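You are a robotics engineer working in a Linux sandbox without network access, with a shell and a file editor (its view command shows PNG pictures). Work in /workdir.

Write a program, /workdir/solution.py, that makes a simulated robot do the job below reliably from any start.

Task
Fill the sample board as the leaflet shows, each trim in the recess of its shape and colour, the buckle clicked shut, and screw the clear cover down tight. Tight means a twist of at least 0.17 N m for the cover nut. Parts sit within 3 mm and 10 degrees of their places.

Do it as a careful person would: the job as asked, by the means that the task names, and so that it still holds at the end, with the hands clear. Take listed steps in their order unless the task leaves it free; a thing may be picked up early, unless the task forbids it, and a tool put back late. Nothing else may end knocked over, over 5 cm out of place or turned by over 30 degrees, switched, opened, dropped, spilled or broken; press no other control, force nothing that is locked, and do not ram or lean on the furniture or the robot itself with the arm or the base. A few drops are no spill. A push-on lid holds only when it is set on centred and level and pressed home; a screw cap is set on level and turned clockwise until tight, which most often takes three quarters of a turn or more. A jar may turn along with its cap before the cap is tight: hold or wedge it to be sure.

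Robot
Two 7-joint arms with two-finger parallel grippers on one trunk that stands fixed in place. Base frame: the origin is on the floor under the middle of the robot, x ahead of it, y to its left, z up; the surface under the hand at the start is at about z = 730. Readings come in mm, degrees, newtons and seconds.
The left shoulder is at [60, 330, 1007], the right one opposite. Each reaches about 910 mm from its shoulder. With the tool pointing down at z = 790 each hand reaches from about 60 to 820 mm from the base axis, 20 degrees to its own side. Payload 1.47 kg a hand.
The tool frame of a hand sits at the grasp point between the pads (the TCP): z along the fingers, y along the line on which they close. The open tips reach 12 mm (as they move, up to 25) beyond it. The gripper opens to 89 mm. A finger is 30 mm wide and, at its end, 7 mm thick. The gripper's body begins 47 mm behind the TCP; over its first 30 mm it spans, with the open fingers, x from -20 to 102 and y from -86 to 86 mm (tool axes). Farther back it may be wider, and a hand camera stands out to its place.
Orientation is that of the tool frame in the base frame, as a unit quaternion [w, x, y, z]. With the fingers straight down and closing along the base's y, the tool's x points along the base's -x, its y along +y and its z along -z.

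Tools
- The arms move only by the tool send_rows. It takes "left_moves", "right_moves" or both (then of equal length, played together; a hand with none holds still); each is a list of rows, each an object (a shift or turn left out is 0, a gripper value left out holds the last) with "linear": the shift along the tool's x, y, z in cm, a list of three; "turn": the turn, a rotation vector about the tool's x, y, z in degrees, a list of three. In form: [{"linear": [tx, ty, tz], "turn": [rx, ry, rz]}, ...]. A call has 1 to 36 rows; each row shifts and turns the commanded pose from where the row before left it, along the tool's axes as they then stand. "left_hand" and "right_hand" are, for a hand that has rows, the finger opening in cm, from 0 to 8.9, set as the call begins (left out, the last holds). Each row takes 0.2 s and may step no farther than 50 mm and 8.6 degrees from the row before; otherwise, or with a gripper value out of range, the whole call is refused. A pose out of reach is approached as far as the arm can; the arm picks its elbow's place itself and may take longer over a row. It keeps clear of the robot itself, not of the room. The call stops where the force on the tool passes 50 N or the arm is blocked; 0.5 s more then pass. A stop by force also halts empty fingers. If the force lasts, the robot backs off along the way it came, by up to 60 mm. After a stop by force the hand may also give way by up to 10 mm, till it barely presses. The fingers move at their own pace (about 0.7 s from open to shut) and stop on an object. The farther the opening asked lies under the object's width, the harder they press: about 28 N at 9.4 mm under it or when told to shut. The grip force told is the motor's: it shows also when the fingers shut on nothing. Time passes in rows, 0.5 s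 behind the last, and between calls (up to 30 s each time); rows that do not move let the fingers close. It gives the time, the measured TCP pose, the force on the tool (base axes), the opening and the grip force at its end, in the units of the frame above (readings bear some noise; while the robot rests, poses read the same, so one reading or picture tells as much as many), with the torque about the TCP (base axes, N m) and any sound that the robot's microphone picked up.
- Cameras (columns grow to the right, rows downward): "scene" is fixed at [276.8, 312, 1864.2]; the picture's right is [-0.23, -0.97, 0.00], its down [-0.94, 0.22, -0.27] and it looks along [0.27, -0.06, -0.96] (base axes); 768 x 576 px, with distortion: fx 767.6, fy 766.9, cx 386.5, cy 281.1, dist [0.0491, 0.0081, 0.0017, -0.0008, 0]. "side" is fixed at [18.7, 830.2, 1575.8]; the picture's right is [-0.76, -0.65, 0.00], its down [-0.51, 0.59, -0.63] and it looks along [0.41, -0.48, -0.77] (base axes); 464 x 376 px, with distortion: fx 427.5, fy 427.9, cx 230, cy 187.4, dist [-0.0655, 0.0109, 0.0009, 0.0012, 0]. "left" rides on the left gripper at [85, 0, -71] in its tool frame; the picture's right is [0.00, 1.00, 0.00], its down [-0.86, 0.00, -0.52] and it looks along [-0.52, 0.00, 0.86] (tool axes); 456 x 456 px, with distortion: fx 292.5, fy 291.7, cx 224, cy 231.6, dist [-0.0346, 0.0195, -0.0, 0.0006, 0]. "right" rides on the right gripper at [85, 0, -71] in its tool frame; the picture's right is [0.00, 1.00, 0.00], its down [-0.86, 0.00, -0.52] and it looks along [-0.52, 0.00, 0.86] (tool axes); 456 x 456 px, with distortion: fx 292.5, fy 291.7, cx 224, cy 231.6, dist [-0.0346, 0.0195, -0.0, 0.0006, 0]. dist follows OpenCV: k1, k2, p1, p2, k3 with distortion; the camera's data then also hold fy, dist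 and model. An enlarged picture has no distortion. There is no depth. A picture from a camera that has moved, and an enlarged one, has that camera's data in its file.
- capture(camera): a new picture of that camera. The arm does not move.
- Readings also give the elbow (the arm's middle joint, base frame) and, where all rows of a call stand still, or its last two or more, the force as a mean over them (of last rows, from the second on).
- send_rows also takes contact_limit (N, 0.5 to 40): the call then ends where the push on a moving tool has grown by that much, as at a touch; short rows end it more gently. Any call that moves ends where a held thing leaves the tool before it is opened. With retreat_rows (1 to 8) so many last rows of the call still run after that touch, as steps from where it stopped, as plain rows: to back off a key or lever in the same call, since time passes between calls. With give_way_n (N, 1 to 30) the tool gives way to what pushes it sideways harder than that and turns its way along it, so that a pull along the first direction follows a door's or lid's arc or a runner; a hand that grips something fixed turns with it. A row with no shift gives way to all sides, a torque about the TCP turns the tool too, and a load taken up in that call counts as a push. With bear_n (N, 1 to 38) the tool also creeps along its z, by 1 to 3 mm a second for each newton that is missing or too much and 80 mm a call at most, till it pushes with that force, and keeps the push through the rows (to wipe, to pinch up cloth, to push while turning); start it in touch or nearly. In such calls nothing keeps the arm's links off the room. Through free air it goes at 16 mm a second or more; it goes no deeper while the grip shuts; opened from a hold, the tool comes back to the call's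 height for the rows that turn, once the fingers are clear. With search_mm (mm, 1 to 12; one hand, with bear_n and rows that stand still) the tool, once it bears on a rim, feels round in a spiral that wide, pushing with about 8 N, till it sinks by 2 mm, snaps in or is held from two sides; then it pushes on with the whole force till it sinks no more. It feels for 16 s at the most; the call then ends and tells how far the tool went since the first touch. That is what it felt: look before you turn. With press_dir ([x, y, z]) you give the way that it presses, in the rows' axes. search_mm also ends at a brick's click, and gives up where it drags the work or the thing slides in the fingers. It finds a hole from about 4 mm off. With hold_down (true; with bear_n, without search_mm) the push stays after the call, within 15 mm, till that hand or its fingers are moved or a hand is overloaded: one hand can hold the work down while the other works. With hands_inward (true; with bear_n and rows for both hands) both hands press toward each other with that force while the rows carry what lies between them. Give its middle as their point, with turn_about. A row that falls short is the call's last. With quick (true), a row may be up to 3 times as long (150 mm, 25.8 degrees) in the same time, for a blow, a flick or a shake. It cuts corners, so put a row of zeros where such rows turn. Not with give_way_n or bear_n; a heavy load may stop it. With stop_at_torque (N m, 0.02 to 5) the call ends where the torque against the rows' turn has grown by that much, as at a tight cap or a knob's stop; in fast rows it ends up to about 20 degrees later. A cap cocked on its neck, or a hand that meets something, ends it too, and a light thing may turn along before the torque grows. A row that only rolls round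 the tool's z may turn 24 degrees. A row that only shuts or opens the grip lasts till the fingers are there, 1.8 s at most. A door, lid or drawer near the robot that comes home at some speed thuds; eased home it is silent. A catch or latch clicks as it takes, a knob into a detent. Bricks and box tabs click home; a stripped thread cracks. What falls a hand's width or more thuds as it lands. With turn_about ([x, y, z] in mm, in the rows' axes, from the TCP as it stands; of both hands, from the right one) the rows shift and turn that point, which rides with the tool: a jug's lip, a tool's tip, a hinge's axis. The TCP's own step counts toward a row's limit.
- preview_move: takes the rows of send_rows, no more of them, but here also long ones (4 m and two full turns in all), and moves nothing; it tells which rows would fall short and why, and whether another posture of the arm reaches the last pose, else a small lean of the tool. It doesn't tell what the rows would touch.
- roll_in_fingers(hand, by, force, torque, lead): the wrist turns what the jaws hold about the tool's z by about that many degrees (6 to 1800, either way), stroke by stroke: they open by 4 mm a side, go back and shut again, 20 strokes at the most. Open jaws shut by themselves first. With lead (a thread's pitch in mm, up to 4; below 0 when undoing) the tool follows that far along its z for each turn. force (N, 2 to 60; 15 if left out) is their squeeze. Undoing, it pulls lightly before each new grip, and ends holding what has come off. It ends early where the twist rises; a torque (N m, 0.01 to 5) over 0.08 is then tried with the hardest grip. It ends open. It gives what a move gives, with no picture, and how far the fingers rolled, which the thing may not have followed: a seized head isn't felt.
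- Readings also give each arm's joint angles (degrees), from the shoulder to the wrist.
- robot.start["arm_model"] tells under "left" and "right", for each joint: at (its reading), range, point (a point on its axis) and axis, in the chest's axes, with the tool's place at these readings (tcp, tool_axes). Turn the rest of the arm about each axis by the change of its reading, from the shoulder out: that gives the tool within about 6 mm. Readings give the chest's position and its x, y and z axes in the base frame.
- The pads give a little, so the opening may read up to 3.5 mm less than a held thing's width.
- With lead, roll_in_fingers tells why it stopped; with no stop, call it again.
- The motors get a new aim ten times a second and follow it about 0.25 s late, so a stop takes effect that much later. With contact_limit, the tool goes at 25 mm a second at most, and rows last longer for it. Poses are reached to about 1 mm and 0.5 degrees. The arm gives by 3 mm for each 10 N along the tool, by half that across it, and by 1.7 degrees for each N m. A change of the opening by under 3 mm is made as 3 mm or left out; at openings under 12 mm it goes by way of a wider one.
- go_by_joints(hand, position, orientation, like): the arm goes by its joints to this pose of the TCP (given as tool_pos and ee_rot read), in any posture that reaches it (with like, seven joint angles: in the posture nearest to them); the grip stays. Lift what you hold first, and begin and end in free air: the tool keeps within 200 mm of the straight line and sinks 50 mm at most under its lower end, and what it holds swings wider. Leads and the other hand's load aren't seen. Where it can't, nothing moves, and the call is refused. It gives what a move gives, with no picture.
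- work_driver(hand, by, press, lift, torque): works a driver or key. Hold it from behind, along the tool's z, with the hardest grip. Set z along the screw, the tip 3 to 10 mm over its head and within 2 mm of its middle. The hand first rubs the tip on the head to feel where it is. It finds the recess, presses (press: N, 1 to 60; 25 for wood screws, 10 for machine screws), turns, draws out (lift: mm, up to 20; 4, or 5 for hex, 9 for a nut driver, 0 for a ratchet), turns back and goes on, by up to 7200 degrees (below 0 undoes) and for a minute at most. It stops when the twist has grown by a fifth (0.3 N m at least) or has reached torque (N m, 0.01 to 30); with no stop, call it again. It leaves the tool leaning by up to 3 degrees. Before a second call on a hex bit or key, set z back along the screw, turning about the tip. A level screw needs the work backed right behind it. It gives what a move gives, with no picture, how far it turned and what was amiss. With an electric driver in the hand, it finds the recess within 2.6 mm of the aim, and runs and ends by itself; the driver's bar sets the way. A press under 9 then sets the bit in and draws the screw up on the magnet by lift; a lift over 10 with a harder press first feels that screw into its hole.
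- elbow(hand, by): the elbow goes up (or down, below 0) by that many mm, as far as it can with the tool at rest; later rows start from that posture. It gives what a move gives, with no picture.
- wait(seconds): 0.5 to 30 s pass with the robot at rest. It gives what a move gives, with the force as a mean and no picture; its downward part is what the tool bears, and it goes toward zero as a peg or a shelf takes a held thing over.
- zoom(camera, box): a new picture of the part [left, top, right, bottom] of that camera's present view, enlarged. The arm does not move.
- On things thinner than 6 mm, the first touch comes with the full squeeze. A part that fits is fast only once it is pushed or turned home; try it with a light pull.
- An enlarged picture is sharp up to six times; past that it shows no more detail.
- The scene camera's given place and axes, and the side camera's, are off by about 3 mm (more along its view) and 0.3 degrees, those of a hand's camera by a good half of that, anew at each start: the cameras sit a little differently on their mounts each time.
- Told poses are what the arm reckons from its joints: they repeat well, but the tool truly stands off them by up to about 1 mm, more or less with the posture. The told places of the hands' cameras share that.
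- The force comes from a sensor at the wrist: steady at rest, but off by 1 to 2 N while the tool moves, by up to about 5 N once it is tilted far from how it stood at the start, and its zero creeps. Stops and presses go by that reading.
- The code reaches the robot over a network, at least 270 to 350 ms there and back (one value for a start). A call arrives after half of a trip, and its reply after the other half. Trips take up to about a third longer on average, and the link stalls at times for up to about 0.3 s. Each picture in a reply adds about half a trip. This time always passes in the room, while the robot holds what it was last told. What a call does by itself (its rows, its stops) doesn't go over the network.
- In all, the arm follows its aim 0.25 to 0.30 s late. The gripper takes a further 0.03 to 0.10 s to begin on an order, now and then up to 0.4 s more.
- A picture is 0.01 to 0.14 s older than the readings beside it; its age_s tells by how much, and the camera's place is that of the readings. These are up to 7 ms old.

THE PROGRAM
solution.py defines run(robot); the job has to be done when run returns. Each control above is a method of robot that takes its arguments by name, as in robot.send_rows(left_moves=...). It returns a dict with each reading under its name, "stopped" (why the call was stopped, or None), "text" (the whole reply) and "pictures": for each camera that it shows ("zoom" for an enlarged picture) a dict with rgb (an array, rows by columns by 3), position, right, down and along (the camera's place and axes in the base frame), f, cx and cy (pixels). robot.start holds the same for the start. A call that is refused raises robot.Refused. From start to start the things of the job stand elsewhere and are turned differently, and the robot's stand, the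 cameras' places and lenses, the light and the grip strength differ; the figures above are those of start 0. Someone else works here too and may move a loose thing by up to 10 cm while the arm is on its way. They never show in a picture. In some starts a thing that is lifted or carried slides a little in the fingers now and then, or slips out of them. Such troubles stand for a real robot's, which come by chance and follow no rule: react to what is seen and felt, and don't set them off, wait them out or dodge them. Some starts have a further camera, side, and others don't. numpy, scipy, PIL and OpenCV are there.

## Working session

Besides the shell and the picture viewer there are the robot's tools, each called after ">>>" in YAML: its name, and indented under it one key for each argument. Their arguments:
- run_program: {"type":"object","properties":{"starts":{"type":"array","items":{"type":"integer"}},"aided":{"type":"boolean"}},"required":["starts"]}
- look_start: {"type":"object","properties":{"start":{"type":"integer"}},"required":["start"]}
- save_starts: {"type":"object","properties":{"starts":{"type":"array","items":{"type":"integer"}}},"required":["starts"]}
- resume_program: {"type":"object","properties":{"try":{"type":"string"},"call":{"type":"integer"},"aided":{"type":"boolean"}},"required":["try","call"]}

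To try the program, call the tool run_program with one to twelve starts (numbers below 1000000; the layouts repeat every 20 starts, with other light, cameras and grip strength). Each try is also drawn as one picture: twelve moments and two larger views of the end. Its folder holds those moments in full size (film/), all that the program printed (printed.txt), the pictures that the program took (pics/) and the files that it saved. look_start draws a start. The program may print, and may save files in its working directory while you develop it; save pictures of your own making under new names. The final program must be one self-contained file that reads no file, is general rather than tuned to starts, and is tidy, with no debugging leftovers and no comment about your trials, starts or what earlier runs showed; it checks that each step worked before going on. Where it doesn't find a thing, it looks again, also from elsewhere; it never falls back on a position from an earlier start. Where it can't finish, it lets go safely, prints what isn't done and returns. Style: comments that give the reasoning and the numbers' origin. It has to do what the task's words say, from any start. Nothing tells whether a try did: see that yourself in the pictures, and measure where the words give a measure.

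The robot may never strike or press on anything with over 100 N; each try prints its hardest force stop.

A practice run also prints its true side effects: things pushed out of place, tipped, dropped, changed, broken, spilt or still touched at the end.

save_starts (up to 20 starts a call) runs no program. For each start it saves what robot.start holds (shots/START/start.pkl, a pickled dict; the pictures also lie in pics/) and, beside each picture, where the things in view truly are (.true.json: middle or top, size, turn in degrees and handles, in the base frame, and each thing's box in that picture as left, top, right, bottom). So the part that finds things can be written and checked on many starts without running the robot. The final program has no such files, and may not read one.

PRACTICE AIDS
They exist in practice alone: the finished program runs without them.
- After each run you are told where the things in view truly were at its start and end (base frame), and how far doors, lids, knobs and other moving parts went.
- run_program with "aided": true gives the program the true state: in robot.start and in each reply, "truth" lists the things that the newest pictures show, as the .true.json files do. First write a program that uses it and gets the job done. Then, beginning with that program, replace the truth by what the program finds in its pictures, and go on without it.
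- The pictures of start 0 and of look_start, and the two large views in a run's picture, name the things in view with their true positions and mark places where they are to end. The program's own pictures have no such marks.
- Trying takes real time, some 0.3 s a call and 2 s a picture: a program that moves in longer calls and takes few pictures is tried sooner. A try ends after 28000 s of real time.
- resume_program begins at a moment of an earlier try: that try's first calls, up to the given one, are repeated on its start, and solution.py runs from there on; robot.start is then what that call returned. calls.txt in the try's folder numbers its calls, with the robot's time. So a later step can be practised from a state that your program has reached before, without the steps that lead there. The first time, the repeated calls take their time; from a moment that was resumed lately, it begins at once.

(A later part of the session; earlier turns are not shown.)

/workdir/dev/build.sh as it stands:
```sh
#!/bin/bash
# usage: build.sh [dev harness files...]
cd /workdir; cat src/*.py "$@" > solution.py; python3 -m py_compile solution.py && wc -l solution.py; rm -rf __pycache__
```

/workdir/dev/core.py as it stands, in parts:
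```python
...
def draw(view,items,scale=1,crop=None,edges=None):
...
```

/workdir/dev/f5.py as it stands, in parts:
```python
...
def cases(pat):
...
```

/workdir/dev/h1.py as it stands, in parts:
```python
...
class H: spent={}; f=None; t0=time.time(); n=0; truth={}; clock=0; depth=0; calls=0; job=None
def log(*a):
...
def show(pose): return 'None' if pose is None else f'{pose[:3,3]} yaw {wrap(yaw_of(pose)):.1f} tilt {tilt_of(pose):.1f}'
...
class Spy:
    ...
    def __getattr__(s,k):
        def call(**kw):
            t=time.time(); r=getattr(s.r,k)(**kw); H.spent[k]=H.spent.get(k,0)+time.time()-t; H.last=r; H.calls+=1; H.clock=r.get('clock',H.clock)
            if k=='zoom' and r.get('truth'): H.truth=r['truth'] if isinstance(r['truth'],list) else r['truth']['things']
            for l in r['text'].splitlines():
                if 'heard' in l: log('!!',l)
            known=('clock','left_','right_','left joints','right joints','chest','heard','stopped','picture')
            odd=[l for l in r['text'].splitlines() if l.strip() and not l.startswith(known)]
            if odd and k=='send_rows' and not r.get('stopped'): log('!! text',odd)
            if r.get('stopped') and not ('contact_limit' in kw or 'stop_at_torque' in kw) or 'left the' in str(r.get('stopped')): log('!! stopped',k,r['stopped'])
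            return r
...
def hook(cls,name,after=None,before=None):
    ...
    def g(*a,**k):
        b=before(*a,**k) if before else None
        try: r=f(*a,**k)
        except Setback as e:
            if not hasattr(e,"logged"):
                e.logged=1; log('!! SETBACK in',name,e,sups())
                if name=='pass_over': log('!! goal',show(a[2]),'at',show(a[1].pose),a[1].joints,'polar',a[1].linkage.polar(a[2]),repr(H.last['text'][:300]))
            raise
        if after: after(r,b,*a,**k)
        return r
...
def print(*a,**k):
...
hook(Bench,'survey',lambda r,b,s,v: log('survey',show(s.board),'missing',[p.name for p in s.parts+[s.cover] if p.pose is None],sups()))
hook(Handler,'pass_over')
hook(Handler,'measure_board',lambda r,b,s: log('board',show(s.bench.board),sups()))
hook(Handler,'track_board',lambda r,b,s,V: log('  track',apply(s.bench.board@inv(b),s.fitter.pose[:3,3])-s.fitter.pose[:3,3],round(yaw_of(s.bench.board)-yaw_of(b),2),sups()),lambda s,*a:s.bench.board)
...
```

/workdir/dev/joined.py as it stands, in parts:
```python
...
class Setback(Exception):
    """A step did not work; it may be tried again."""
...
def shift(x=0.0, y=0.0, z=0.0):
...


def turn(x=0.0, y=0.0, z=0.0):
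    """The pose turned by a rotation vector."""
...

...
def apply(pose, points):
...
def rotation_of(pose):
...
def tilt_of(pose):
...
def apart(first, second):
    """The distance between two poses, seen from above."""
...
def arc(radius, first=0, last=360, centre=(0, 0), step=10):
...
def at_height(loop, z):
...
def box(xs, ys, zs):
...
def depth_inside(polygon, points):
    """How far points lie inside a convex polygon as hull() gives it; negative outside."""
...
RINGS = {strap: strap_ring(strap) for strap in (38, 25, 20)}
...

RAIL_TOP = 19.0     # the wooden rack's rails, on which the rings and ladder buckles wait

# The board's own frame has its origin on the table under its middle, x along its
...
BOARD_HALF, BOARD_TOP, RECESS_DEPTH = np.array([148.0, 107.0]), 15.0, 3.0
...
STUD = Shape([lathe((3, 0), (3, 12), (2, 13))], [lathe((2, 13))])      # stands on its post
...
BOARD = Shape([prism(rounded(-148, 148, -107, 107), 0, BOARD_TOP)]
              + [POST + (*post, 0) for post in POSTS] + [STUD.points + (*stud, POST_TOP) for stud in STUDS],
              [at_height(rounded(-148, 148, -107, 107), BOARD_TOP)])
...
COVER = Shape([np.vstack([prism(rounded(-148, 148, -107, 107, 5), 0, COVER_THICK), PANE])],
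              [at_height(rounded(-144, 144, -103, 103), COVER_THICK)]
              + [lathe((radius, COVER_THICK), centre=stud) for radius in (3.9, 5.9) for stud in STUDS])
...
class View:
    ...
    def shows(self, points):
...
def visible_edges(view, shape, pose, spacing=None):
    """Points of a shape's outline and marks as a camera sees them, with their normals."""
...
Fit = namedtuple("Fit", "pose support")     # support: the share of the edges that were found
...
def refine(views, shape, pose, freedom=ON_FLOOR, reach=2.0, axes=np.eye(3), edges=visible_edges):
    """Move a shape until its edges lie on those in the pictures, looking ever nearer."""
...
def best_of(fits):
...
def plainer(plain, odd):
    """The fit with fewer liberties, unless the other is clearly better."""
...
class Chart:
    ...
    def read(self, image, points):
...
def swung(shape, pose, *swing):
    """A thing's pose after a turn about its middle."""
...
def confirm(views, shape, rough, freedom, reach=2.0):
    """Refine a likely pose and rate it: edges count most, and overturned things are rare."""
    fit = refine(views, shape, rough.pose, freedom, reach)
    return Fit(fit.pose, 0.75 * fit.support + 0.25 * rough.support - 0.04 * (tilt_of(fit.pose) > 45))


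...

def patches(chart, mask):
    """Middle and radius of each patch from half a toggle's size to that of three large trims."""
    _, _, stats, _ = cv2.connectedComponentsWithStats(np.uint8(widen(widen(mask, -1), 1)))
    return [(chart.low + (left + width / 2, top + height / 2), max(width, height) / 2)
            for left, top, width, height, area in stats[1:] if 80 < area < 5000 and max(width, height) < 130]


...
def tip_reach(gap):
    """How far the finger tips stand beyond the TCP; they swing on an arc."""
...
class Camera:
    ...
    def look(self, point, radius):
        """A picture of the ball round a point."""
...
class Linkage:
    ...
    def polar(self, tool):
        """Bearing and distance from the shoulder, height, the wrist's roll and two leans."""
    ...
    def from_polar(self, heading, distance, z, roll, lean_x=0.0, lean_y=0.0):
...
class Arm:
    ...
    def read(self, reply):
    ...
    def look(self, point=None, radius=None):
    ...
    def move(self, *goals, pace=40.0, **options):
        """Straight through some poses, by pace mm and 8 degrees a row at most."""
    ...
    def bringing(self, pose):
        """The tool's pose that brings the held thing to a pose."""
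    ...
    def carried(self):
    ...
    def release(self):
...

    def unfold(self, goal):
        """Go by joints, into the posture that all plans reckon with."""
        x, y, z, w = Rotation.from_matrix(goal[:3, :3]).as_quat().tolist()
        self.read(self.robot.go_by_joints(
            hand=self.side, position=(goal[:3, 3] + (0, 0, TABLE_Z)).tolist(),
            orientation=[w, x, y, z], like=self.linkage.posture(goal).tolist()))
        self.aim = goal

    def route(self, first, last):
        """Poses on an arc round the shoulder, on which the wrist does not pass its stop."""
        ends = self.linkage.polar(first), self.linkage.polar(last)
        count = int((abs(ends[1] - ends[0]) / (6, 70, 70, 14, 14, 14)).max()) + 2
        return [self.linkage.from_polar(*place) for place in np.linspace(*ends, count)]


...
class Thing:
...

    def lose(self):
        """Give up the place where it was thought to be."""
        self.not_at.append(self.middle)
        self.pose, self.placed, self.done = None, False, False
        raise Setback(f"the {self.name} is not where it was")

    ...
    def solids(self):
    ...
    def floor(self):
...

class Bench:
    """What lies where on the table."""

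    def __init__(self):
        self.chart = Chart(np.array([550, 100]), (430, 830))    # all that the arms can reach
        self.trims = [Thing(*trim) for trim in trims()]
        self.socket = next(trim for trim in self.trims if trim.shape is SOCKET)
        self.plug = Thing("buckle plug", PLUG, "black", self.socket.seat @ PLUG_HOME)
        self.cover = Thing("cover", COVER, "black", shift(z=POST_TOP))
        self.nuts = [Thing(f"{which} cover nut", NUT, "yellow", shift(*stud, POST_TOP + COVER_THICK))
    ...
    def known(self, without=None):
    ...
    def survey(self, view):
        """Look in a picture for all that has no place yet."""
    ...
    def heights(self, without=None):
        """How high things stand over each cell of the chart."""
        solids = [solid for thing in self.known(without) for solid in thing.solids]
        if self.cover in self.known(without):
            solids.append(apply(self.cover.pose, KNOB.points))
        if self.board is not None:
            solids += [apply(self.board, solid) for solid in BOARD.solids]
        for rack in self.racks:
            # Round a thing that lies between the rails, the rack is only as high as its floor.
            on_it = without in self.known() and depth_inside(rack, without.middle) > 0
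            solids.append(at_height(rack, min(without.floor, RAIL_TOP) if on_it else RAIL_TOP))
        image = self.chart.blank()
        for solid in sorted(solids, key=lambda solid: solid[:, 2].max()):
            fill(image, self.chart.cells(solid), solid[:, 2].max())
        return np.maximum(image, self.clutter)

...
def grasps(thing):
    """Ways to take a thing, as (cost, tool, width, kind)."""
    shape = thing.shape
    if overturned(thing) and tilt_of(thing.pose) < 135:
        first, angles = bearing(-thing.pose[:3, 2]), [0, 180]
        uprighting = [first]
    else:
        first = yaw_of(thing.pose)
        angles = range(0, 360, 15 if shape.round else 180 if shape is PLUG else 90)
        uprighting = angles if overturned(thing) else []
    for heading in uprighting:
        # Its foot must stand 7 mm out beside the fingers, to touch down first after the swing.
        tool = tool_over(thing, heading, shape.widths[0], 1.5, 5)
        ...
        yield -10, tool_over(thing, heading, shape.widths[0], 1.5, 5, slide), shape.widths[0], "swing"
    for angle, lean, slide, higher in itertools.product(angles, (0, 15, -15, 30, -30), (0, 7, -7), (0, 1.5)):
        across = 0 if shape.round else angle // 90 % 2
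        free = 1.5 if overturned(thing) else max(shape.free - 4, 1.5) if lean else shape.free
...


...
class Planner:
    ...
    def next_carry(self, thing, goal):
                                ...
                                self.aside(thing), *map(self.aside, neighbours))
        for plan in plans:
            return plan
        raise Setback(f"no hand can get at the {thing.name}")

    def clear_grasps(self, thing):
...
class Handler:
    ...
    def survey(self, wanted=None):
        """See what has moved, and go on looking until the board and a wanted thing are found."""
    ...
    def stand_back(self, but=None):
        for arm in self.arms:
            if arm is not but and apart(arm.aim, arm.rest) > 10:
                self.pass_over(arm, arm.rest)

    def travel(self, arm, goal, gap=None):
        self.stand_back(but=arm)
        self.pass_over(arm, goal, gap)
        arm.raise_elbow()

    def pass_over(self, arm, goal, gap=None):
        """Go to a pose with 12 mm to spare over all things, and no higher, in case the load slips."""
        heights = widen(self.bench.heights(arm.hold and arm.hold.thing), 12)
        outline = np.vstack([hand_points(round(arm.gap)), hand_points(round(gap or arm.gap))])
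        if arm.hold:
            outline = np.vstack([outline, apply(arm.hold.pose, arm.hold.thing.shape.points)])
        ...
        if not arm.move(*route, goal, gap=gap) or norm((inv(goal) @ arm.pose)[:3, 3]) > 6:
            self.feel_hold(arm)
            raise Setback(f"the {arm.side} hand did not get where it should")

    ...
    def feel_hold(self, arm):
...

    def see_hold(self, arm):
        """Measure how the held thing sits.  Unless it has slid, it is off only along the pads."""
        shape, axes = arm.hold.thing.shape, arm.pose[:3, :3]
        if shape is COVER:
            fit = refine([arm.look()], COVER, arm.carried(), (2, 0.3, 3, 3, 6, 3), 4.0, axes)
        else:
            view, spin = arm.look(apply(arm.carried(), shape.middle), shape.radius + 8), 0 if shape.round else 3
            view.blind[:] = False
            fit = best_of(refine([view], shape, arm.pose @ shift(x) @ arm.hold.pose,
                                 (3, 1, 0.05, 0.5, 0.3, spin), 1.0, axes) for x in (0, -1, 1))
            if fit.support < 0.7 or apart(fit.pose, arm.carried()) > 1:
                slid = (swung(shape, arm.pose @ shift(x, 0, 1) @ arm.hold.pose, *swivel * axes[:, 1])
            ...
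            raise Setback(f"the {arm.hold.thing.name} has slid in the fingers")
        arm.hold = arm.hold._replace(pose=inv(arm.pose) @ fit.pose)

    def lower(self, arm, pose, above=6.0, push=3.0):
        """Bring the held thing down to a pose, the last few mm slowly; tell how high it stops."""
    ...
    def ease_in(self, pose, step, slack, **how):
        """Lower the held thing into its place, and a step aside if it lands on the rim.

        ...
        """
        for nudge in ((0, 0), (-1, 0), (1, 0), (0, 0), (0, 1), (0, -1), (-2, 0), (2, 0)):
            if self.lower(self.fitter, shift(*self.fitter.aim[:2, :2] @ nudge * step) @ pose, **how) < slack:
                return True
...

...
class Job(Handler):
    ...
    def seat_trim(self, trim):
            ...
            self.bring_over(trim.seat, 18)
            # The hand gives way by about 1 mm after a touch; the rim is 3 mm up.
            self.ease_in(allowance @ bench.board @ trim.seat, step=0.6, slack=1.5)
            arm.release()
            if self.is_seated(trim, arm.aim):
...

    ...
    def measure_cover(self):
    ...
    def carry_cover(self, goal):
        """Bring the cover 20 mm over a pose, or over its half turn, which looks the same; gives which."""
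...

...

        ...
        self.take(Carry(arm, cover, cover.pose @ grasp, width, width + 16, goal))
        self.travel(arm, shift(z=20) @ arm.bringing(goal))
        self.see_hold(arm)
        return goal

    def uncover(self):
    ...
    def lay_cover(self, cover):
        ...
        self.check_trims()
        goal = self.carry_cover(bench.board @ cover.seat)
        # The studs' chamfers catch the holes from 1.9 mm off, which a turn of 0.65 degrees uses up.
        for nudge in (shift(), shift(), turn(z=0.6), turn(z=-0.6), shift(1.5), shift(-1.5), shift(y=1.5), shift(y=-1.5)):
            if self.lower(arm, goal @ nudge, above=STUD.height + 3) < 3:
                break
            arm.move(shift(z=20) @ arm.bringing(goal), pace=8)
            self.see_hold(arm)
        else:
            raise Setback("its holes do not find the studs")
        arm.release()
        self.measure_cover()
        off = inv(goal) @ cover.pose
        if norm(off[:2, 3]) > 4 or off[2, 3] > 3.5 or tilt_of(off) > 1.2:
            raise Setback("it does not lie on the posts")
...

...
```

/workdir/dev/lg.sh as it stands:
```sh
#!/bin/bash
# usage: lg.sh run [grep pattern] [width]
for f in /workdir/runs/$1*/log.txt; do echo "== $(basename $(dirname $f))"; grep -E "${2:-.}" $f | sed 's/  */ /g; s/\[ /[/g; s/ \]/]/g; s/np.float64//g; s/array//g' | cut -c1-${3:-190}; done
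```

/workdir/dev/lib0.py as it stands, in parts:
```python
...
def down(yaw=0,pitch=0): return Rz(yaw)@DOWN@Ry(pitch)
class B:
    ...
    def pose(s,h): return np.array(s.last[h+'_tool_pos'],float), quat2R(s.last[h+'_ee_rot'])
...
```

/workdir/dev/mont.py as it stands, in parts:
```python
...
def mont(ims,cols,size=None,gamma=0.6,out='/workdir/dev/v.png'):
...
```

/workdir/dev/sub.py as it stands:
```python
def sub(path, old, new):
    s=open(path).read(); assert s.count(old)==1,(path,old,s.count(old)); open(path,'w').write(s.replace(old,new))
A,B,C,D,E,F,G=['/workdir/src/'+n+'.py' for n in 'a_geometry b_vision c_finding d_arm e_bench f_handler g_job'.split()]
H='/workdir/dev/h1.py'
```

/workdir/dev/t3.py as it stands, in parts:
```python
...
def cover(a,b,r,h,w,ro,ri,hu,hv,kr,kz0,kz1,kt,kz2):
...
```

```bash
cd /workdir && cat > /tmp/p.py <<'E'
exec(open('/workdir/dev/sub.py').read())
s=open(F).read()
i=s.index('    def see_hold(self, arm):'); j=s.index('        self.feel_hold(arm)\n        if fit.support < 0.4:')
s=s[:i]+'''    def see_hold(self, arm):
        """Measure how the held thing sits; gives the picture."""
        shape = arm.hold.thing.shape
        if shape is COVER:
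            view = arm.look()
            fit = fit_held_cover(view, arm.pose, arm.carried())
        else:
            view = arm.look(apply(arm.carried(), shape.middle), shape.radius + 8)
            view.blind[:] = False
            fit = fit_held_part(view, arm.pose, arm.carried(), shape, arm.gap)
'''+s[j:]
s=s.replace('''        arm.hold = arm.hold._replace(pose=inv(arm.pose) @ fit.pose)
''','''        arm.hold = arm.hold._replace(pose=inv(arm.pose) @ fit.pose)
        return view
''')
open(F,'w').write(s)
sub(C,'''def patches(chart, mask):''','''def fit_held_part(view, tool, pose, shape, gap):
    """A part's pose in the jaws.  Unless it has slid, it is off only a little, along the pads."""
    def clear_of_the_pads(*seen):
        points, normals = visible_edges(*seen)
        clear = (abs(apply(inv(tool) @ pose, points))[:, :2] * (-1, 1) < (-15, gap / 2 - 1)).any(1)
        return points[clear], normals[clear]

    def fit_from(slides, swivels, freedom, reach):
        starts = (swung(shape, shift(*axes @ slide) @ pose, *swivel * axes[:, 1])
                  for slide, swivel in itertools.product(slides, swivels))
        return best_of(refine([view], shape, start, (*freedom, 0 if shape.round else 3), reach, axes,
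                              clear_of_the_pads) for start in starts)

    axes = tool[:3, :3]
    fit = fit_from(box((0, -1, 1), (0,), (0,)), (0,), (3, 1, 0.05, 0.5, 0.3), 1.0)
    if fit.support < 0.72 or apart(fit.pose, pose) > 1:
        slides = box((0, -3, 3), (0,), (0, 3))
        slid = plainer(fit_from(slides, (0,), (3, 1, 3, 0.5, 0.3), 1.5),
                       fit_from(slides, (-15, -5, 5, 15), (3, 1, 3, 2, 5), 1.5))
        fit = slid if apart(fit.pose, pose) > 1.5 else plainer(fit, slid)
    return fit


def fit_held_cover(view, tool, pose):
    """The cover's round knob may roll between the pads."""
    fits = [refine([view], COVER, pose @ turn(z=spin), (2, 0.3, 3, 1, 6, 3), 4.0, tool[:3, :3])
            for spin in sorted(range(-18, 19, 3), key=abs)]
    return plainer(fits[0], best_of(fits))


def patches(chart, mask):''')
E
python3 /tmp/p.py; cat > dev/f6.py <<'E'
__name__='x'; exec(open('/workdir/dev/f5.py').read())
rng=np.random.default_rng(0); bad=0; E=[]; t0=time.time()
for i,(run,n,name) in enumerate(list(cases('024'))+list(cases('023'))):
    v=view(run,n); sh=T[name].shape; tool=v.d['tool']; c=tool@v.d['held']; ax=tool[:3,:3]; v.blind[:]=False
    f=fit_held_part(v,tool,c,sh,v.d['gap']); d=(f.pose-c)[:3,3]@ax; r=rotation_of(f.pose@inv(c))@ax
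    if abs(d).max()>1 or abs(r).max()>2: print(run,n,name,d,r,round(f.support,2))
    elif i%2:
        sl=np.array([rng.uniform(-4,4),0,rng.uniform(0,4)]); sw=rng.uniform(-12,12)*(rng.random()<.5)
        p=swung(sh,shift(*-ax@sl)@f.pose,*-sw*ax[:,1]); g=fit_held_part(v,tool,p,sh,v.d['gap'])
        E.append(np.r_[((g.pose-f.pose)[:3,3]@ax)[[0,2]],(rotation_of(g.pose@inv(f.pose))@ax)[1]])
E=abs(np.array(E)); print(len(E),np.percentile(E,[50,75,90,100],axis=0),time.time()-t0)
E
python3 dev/f6.py
```

```text
024_start42 96 25 mm ladder buckle [-2.75 -0.06  2.22] [ 0.14  0.12 -0.05] 0.81
024_start43 168 far cover nut [-0.81  0.11  0.32] [-0.13 -3.32  0.13] 0.89
024_start44 190 near cover nut [0.07 0.08 1.19] [-0.06  0.06  0.  ] 0.9
024_start47 64 white rope lock [-2.06 -0.07  1.88] [ 0.03  0.24 -0.06] 0.74
023_start53 13 buckle socket [ 0.96  0.05 -0.81] [-0.36  4.36 -0.3 ] 0.79
023_start53 20 buckle socket [-0.1  -0.28 -0.15] [ 0.57  2.75 -0.73] 0.93
77 [[0.24 0.29 0.15]
 [0.67 0.71 0.45]
 [1.21 1.41 1.97]
 [2.54 4.57 8.3 ]] 63.42997860908508
```

```bash
cd /workdir && cat > dev/f7.py <<'E'
exec(open('/workdir/dev/core.py').read())
ims=[]
for run,n in (('024_start40',8),('024_start40',61)):
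    v=view(run,n); v.blind[:]=False; b=Bench(); b.board=v.d['board']
    _c=confirm; L=[]
    def confirm(V,shape,rough,*a):
        f=_c(V,shape,rough,*a); L.append((shape,rough.support,f)); return f
    b.survey(v); confirm=_c
    for t in b.parts:
        l=sorted([x for x in L if x[0] is t.shape],key=lambda x:-x[2].support)
        if t.colour=='black': print(t.name,[(x[2].pose[:2,3].round().tolist(),round(x[1],2),round(float(x[2].support),2)) for x in l[:3]])
    l=sorted([x for x in L if x[0] is RINGS[38]],key=lambda x:-x[2].support)
    ims+=[draw(v,[(RINGS[38],x[2].pose)],crop=(x[2].pose[:3,3],60,260)) for x in l[:2]]+[draw(v,[],crop=(np.array([573,9,22]),60,260))]
    break
mont(ims,3,gamma=1)
E
python3 dev/f7.py
```

```text
38 mm strap ring [([572.0, 10.0], 0.66, 0.82), ([628.0, -64.0], 0.45, 0.51), ([635.0, -65.0], 0.43, 0.45)]
25 mm strap ring [([890.0, 842.0], 0.42, 0.83), ([573.0, -65.0], 0.7, 0.8), ([392.0, -72.0], 0.52, 0.78)]
20 mm strap ring [([570.0, 80.0], 0.62, 0.83), ([632.0, -60.0], 0.45, 0.65), ([632.0, -72.0], 0.47, 0.64)]
38 mm ladder buckle [([922.0, 831.0], 0.41, 0.8), ([505.0, 68.0], 0.65, 0.79), ([504.0, 67.0], 0.63, 0.52)]
25 mm ladder buckle [([509.0, -66.0], 0.77, 0.79), ([396.0, -84.0], 0.55, 0.63), ([396.0, -84.0], 0.57, 0.58)]
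20 mm ladder buckle [([507.0, -7.0], 0.66, 0.8), ([631.0, -69.0], 0.49, 0.72), ([397.0, -82.0], 0.56, 0.6)]
buckle socket [([396.0, -76.0], 0.57, 0.75), ([939.0, 798.0], 0.44, 0.52), ([449.0, 257.0], 0.43, 0.49)]
buckle plug [([631.0, -64.0], 0.68, 0.78), ([567.0, 11.0], 0.42, 0.52), ([566.0, 9.0], 0.41, 0.46)]
```

View /workdir/dev/v.png

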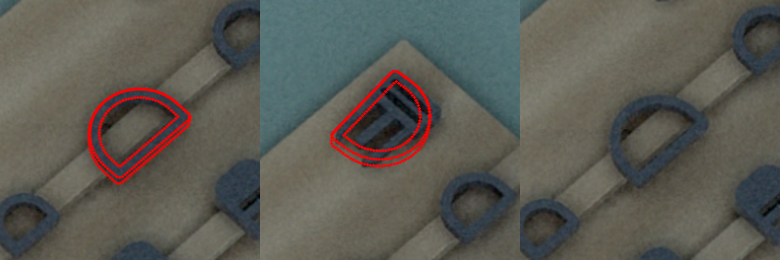

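```bash
cd /workdir && cat > /tmp/p.py <<'E'
exec(open('/workdir/dev/sub.py').read())
sub(C,'''    fit = refine(views, shape, rough.pose, freedom, reach)
    return Fit(fit.pose, 0.75 * fit.support + 0.25 * rough.support - 0.04 * (tilt_of(fit.pose) > 45))
''','''    pose, support = refine(views, shape, rough.pose, freedom, reach)
    shown = max(view.shows(apply(pose, shape.points)).mean() for view in views)
    support *= min(shown + 0.5, 1)      # a few edges fit almost anything
    return Fit(pose, 0.75 * support + 0.25 * rough.support - 0.04 * (tilt_of(pose) > 45))
''')
sub(A,'''RAIL_TOP = 19.0     # the wooden rack's rails, on which the rings and ladder buckles wait
''','''RACK_TOP, RAIL_TOP = 12.0, 19.0     # the rings and ladder buckles wait on a wooden rack's rails
''')
sub(E,'''            # Round a thing that lies between the rails, the rack is only as high as its floor.
            on_it = without in self.known() and depth_inside(rack, without.middle) > 0
            solids.append(at_height(rack, min(without.floor, RAIL_TOP) if on_it else RAIL_TOP))
''','''            # Round a thing that lies between the rails, the rack is only as high as its floor.
            on_it = without in self.known() and depth_inside(rack, without.middle) > 0
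            top = without.floor if on_it else RAIL_TOP
            solids += [at_height(rack, min(top, RACK_TOP)), at_height(railed(rack), min(top, RAIL_TOP))]
''')
sub(E,'''class Bench:
''','''def railed(rack):
    """The part of a rack that may bear rails: they keep 15 mm from its long sides."""
    middle, sides, angle = cv2.minAreaRect(np.float32(rack))
    return cv2.boxPoints((middle, [max(side - 34 * (side == min(sides)), 1) for side in sides], angle))


class Bench:
''')
sub(E,'''    for angle, lean, slide, higher in itertools.product(angles, (0, 15, -15, 30, -30), (0, 7, -7), (0, 1.5)):
''','''    rises = [rise for rise in (0, 1.5, 4.5, 11.5) if shape.free + rise <= thing.top - thing.floor - 2.4] or [0]
    for angle, lean, slide, higher in itertools.product(angles, (0, 15, -15, 30, -30), (0, 7, -7), rises):
''')
sub(E,'''        for plan in plans:
            return plan
        raise Setback(f"no hand can get at the {thing.name}")
''','''        return next(plans, None) or thing.lose("is where no hand can get at it")
''')
sub(E,'''    def lose(self):
''','''    def lose(self, why="is not where it was"):
''')
sub(E,'''raise Setback(f"the {self.name} is not where it was")''','''raise Setback(f"the {self.name} {why}")''')
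sub(D,'''    def route(self, first, last):''','''    def set_out(self, goal):
        """Swing from the rest toward a goal by joints: rows would wind the shoulder to its stop."""
        first, last = self.linkage.polar(self.rest), self.linkage.polar(goal)
        last = np.r_[last[0], np.clip(last[1], 380, 540), first[2:]]
        for place in np.linspace(first, last, int(abs(last[0] - first[0]) / 70) + 2)[1:]:
            self.unfold(self.linkage.from_polar(*place))

    def route(self, first, last):''')
sub(F,'''            if arm is not but and apart(arm.aim, arm.rest) > 10:
                self.pass_over(arm, arm.rest)

    def travel(self, arm, goal, gap=None):
        self.stand_back(but=arm)
''','''            if arm is not but and apart(arm.aim, arm.rest) > 10:
                try:
                    self.pass_over(arm, arm.rest)
                finally:
                    if arm.pose[2, 3] > 200:
                        arm.unfold(arm.rest)

    def travel(self, arm, goal, gap=None):
        self.stand_back(but=None if arm.wound_up() and not arm.hold and apart(arm.aim, goal) > 150 else arm)
        if apart(arm.aim, arm.rest) < 10:
            with suppress(arm.robot.Refused):
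                arm.set_out(goal)
''')
sub(D,'''    def unfold(self, goal):''','''    def wound_up(self):
        """Whether the elbow has gone the wrong way round the shoulder's upright axis."""
        return abs(self.joints[0]) > 150

    def unfold(self, goal):''')
sub(F,'''        for nudge in ((0, 0), (-1, 0), (1, 0), (0, 0), (0, 1), (0, -1), (-2, 0), (2, 0)):
''','''        for nudge in ((0, 0), (-1, 0), (1, 0), (0, 1), (0, -1), (-2, 0), (2, 0), (0, 0)):
''')
sub(G,'''            # The hand gives way by about 1 mm after a touch; the rim is 3 mm up.
            self.ease_in(allowance @ bench.board @ trim.seat, step=0.6, slack=1.5)
''','''            # The rim stops it 3 mm up; finger tips that hold it low stop it on the way down.
            tips = inv(arm.hold.pose)[2, 3] - tip_reach(arm.gap)
            slack = np.clip(RECESS_DEPTH - tips / 2, 1.5, 2.4)
            self.ease_in(allowance @ bench.board @ trim.seat, 0.6, slack)
''')
sub(G,'''        self.travel(arm, shift(z=20) @ arm.bringing(goal))
        self.see_hold(arm)
        return goal
''','''        self.travel(arm, shift(z=20) @ arm.bringing(goal))
        return goal
''')
sub(G,'''        goal = self.carry_cover(bench.board @ cover.seat)
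        # The studs' chamfers catch the holes from 1.9 mm off, which a turn of 0.65 degrees uses up.
        for nudge in (shift(), shift(), turn(z=0.6), turn(z=-0.6), shift(1.5), shift(-1.5), shift(y=1.5), shift(y=-1.5)):
            if self.lower(arm, goal @ nudge, above=STUD.height + 3) < 3:
                break
            arm.move(shift(z=20) @ arm.bringing(goal), pace=8)
            self.see_hold(arm)
        else:
            raise Setback("its holes do not find the studs")
        arm.release()
        self.measure_cover()
        off = inv(goal) @ cover.pose
''','''        seat = inv(bench.board) @ self.carry_cover(bench.board @ cover.seat)
        # The studs' chamfers catch the holes from 1.9 mm off, which a turn of 0.65 degrees uses up.
        nudges = [turn(z=spin) for spin in (0, 0.5, -0.5, 0, 1, -1)] + [shift(*xy) for xy in arc(1.5, 0, 270, step=90)]
        for nudge in nudges:
            fit = refine([self.see_hold(arm)], BOARD, bench.board, (3, 3, 0.3, 0, 0, 1))
            goal = (fit.pose if fit.support > 0.6 else bench.board) @ seat
            if self.lower(arm, goal @ nudge, above=STUD.height + 3) < 3:
                break
            arm.move(shift(z=20) @ arm.bringing(goal), pace=8)
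        else:
            raise Setback("its holes do not find the studs")
        arm.release()
        self.measure_cover()
        off = inv(goal) @ cover.pose
''')
sub(H,'''if name=='pass_over': log('!! goal',show(a[2]),'at',show(a[1].pose),a[1].joints,'polar',a[1].linkage.polar(a[2]),repr(H.last['text'][:300]))''','''if name=='pass_over': log('!! goal',show(a[2]),'at',show(a[1].pose),a[1].joints)''')
sub(H,'''hook(Handler,'pass_over')''','''hook(Handler,'pass_over')
hook(Arm,'set_out',lambda r,b,s,g: log('set out',s.side,s.linkage.polar(s.pose).round(),s.joints.round()))''')
sub(H,'''            t=time.time(); r=getattr(s.r,k)(**kw);''','''            t=time.time()
            try: r=getattr(s.r,k)(**kw)
            except s.Refused as e: log('!! REFUSED',k,e); raise
           ''')
E
python3 /tmp/p.py; dev/build.sh dev/h1.py; dev/lg.sh 024 "  check" 100 | awk '/==/{print; next} {s=s" "$(NF-1); if($NF=="False") s=s"!"; n++; if(n%15==0){print s; s=""}}'; dev/lg.sh 024_start47 . 170 | awk '$1>=428 && $1<=500' | cut -c1-160
```

```text
2054 solution.py
== 024_start40
== 024_start41
 0.81 0.73 0.8 0.73 0.8 0.67 0.67 0.76 0.64 0.62 0.7 0.64 0.62 0.75 0.71
 0.88 0.82 0.87 0.82 0.85 0.72 0.72 0.74 0.73 0.68 0.74 0.63 0.7 0.77 0.78
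== 024_start42
== 024_start43
 0.86 0.81 0.83 0.69 0.79 0.75 0.75 0.83 0.76 0.76 0.74 0.66! 0.8 0.8 0.77
 0.9 0.85 0.9 0.9 0.94 0.75 0.79 0.85 0.81 0.8 0.83 0.7 0.81 0.86 0.86
== 024_start44
 0.86 0.84 0.89 0.84 0.89 0.74 0.8 0.84 0.68 0.65 0.73 0.65! 0.78 0.84 0.79
== 024_start45
== 024_start46
== 024_start47
 0.86 0.86 0.93 0.9 0.93 0.74 0.69 0.75 0.79 0.72! 0.83 0.69 0.8 0.84 0.86
 431 848 track [0.19 -0.65 -0.49] 0.14 sup [0.65] view 136
 431 848 SEATED purple toggle [-0.03 0.14 -0.31] yaw 179.0 tilt 0.4 truth err [0.91 -1.38 0.47] 0 tilt 0 sup [0.83] view 136
 436 859 locate orange toggle [710.17 -19.69 8.15] yaw 21.0 tilt 90.0 moved [0.07 -0.43 0.65] truth err [0.31 -1.04 0.15] 90 tilt 90 sup [0.12, 0.2, 0.76, 0.77]
 442 869 take orange toggle left polar [-27. 750. 30. 228. 11. -10.] gap 25 14.9 27.4 N held [-24.07 -0. 15.79] to [445. -42. 7.5] yaw -90.0 tilt 90.0 sup [0.91
 443 873 !! stopped send_rows stopped in row 16 (left hand): the held thing left the tool; the commanded pose is now the measured one
 443 873 !! SETBACK in pass_over the orange toggle has slipped sup [] view 139
 443 873 !! goal [445.03 -61.27 43.88] yaw 90.0 tilt 165.3 at [446.5 -61.6 52.1] yaw 90.3 tilt 165.5 [23.3 27.2 20.1 119.7 4.4 24.9 -53.] polar [-45.45 548.73 4
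 443 873 !! PRINT Setback with the orange toggle: the orange toggle has slipped.
 443 873 emptied [('orange toggle', 3.1)]
 454 883 recheck lost [] board True
 454 883 survey [565.75 249.48 0.77] yaw -90.0 tilt 0.0 missing [] sup [0.77] view 140
 459 905 locate orange toggle [476.1 -30.38 8.49] yaw 111.6 tilt 90.0 moved [0.46 -0.69 0.99] truth err [0.31 -0.29 0.49] 90 tilt 90 sup [0.19, 0.1, 0.2, 0.81] 
 464 914 take orange toggle left polar [-41. 545. 29. 332. -0. -0.] gap 21 14.9 28.2 N held [-5.81 -0. 20.66] to [445. -42. 7.5] yaw -90.0 tilt 90.0 sup [0.97] 
 467 925 lower [-0.86 0.18 0.01] -0.1 F [-0.5 -0.2 -1.]
 473 935 locate orange toggle [445.05 -42.71 8.13] yaw -90.2 tilt 90.0 moved [-0.14 -0.7 0.63] truth err [0.02 -0.71 1.13] 90 tilt 90 sup [0.14, 0.2, 0.79, 0.79
 478 944 take orange toggle left polar [-46. 552. 28. 136. 3. 4.] gap 27 14.9 28.2 N held [-21.82 0. 22.27] to [441.64 -55. 1.7] yaw 0.0 tilt 15.0 sup [0.93] vi
 481 954 lower [-0.2 -0.44 0.57] 0.3 F [-1.6 -0.2 -1.2]
 487 966 locate orange toggle [441.19 -55.03 1.1] yaw -11.0 tilt 0.0 moved [-3.71 0.42 1.1] truth err [0.19 -0.03 1.1] 0 tilt 0 sup [0.19, 0.2, 0.75, 0.76] view
 492 976 take orange toggle left polar [-45. 542. 35. 34. 0. -0.] gap 27 14.9 28.7 N held [-0.28 0. 33.87] to [507.78 353.5 12.77] yaw -90.0 tilt 0.0 sup [0.94]
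 495 989 track [-0.09 0.29 0.3] -0.03 sup [0.85] view 150
 496 989 hold [-0.25 -0.02 -0.] [0.2 0.04 -0.] truth err [1.22 -0.92 0.67] -0 tilt 0 sup [0.79] view 151
 498 994 lower [-0.29 -0.01 -0.15] -0.1 F [-0.1 -0.3 -1.2]
```

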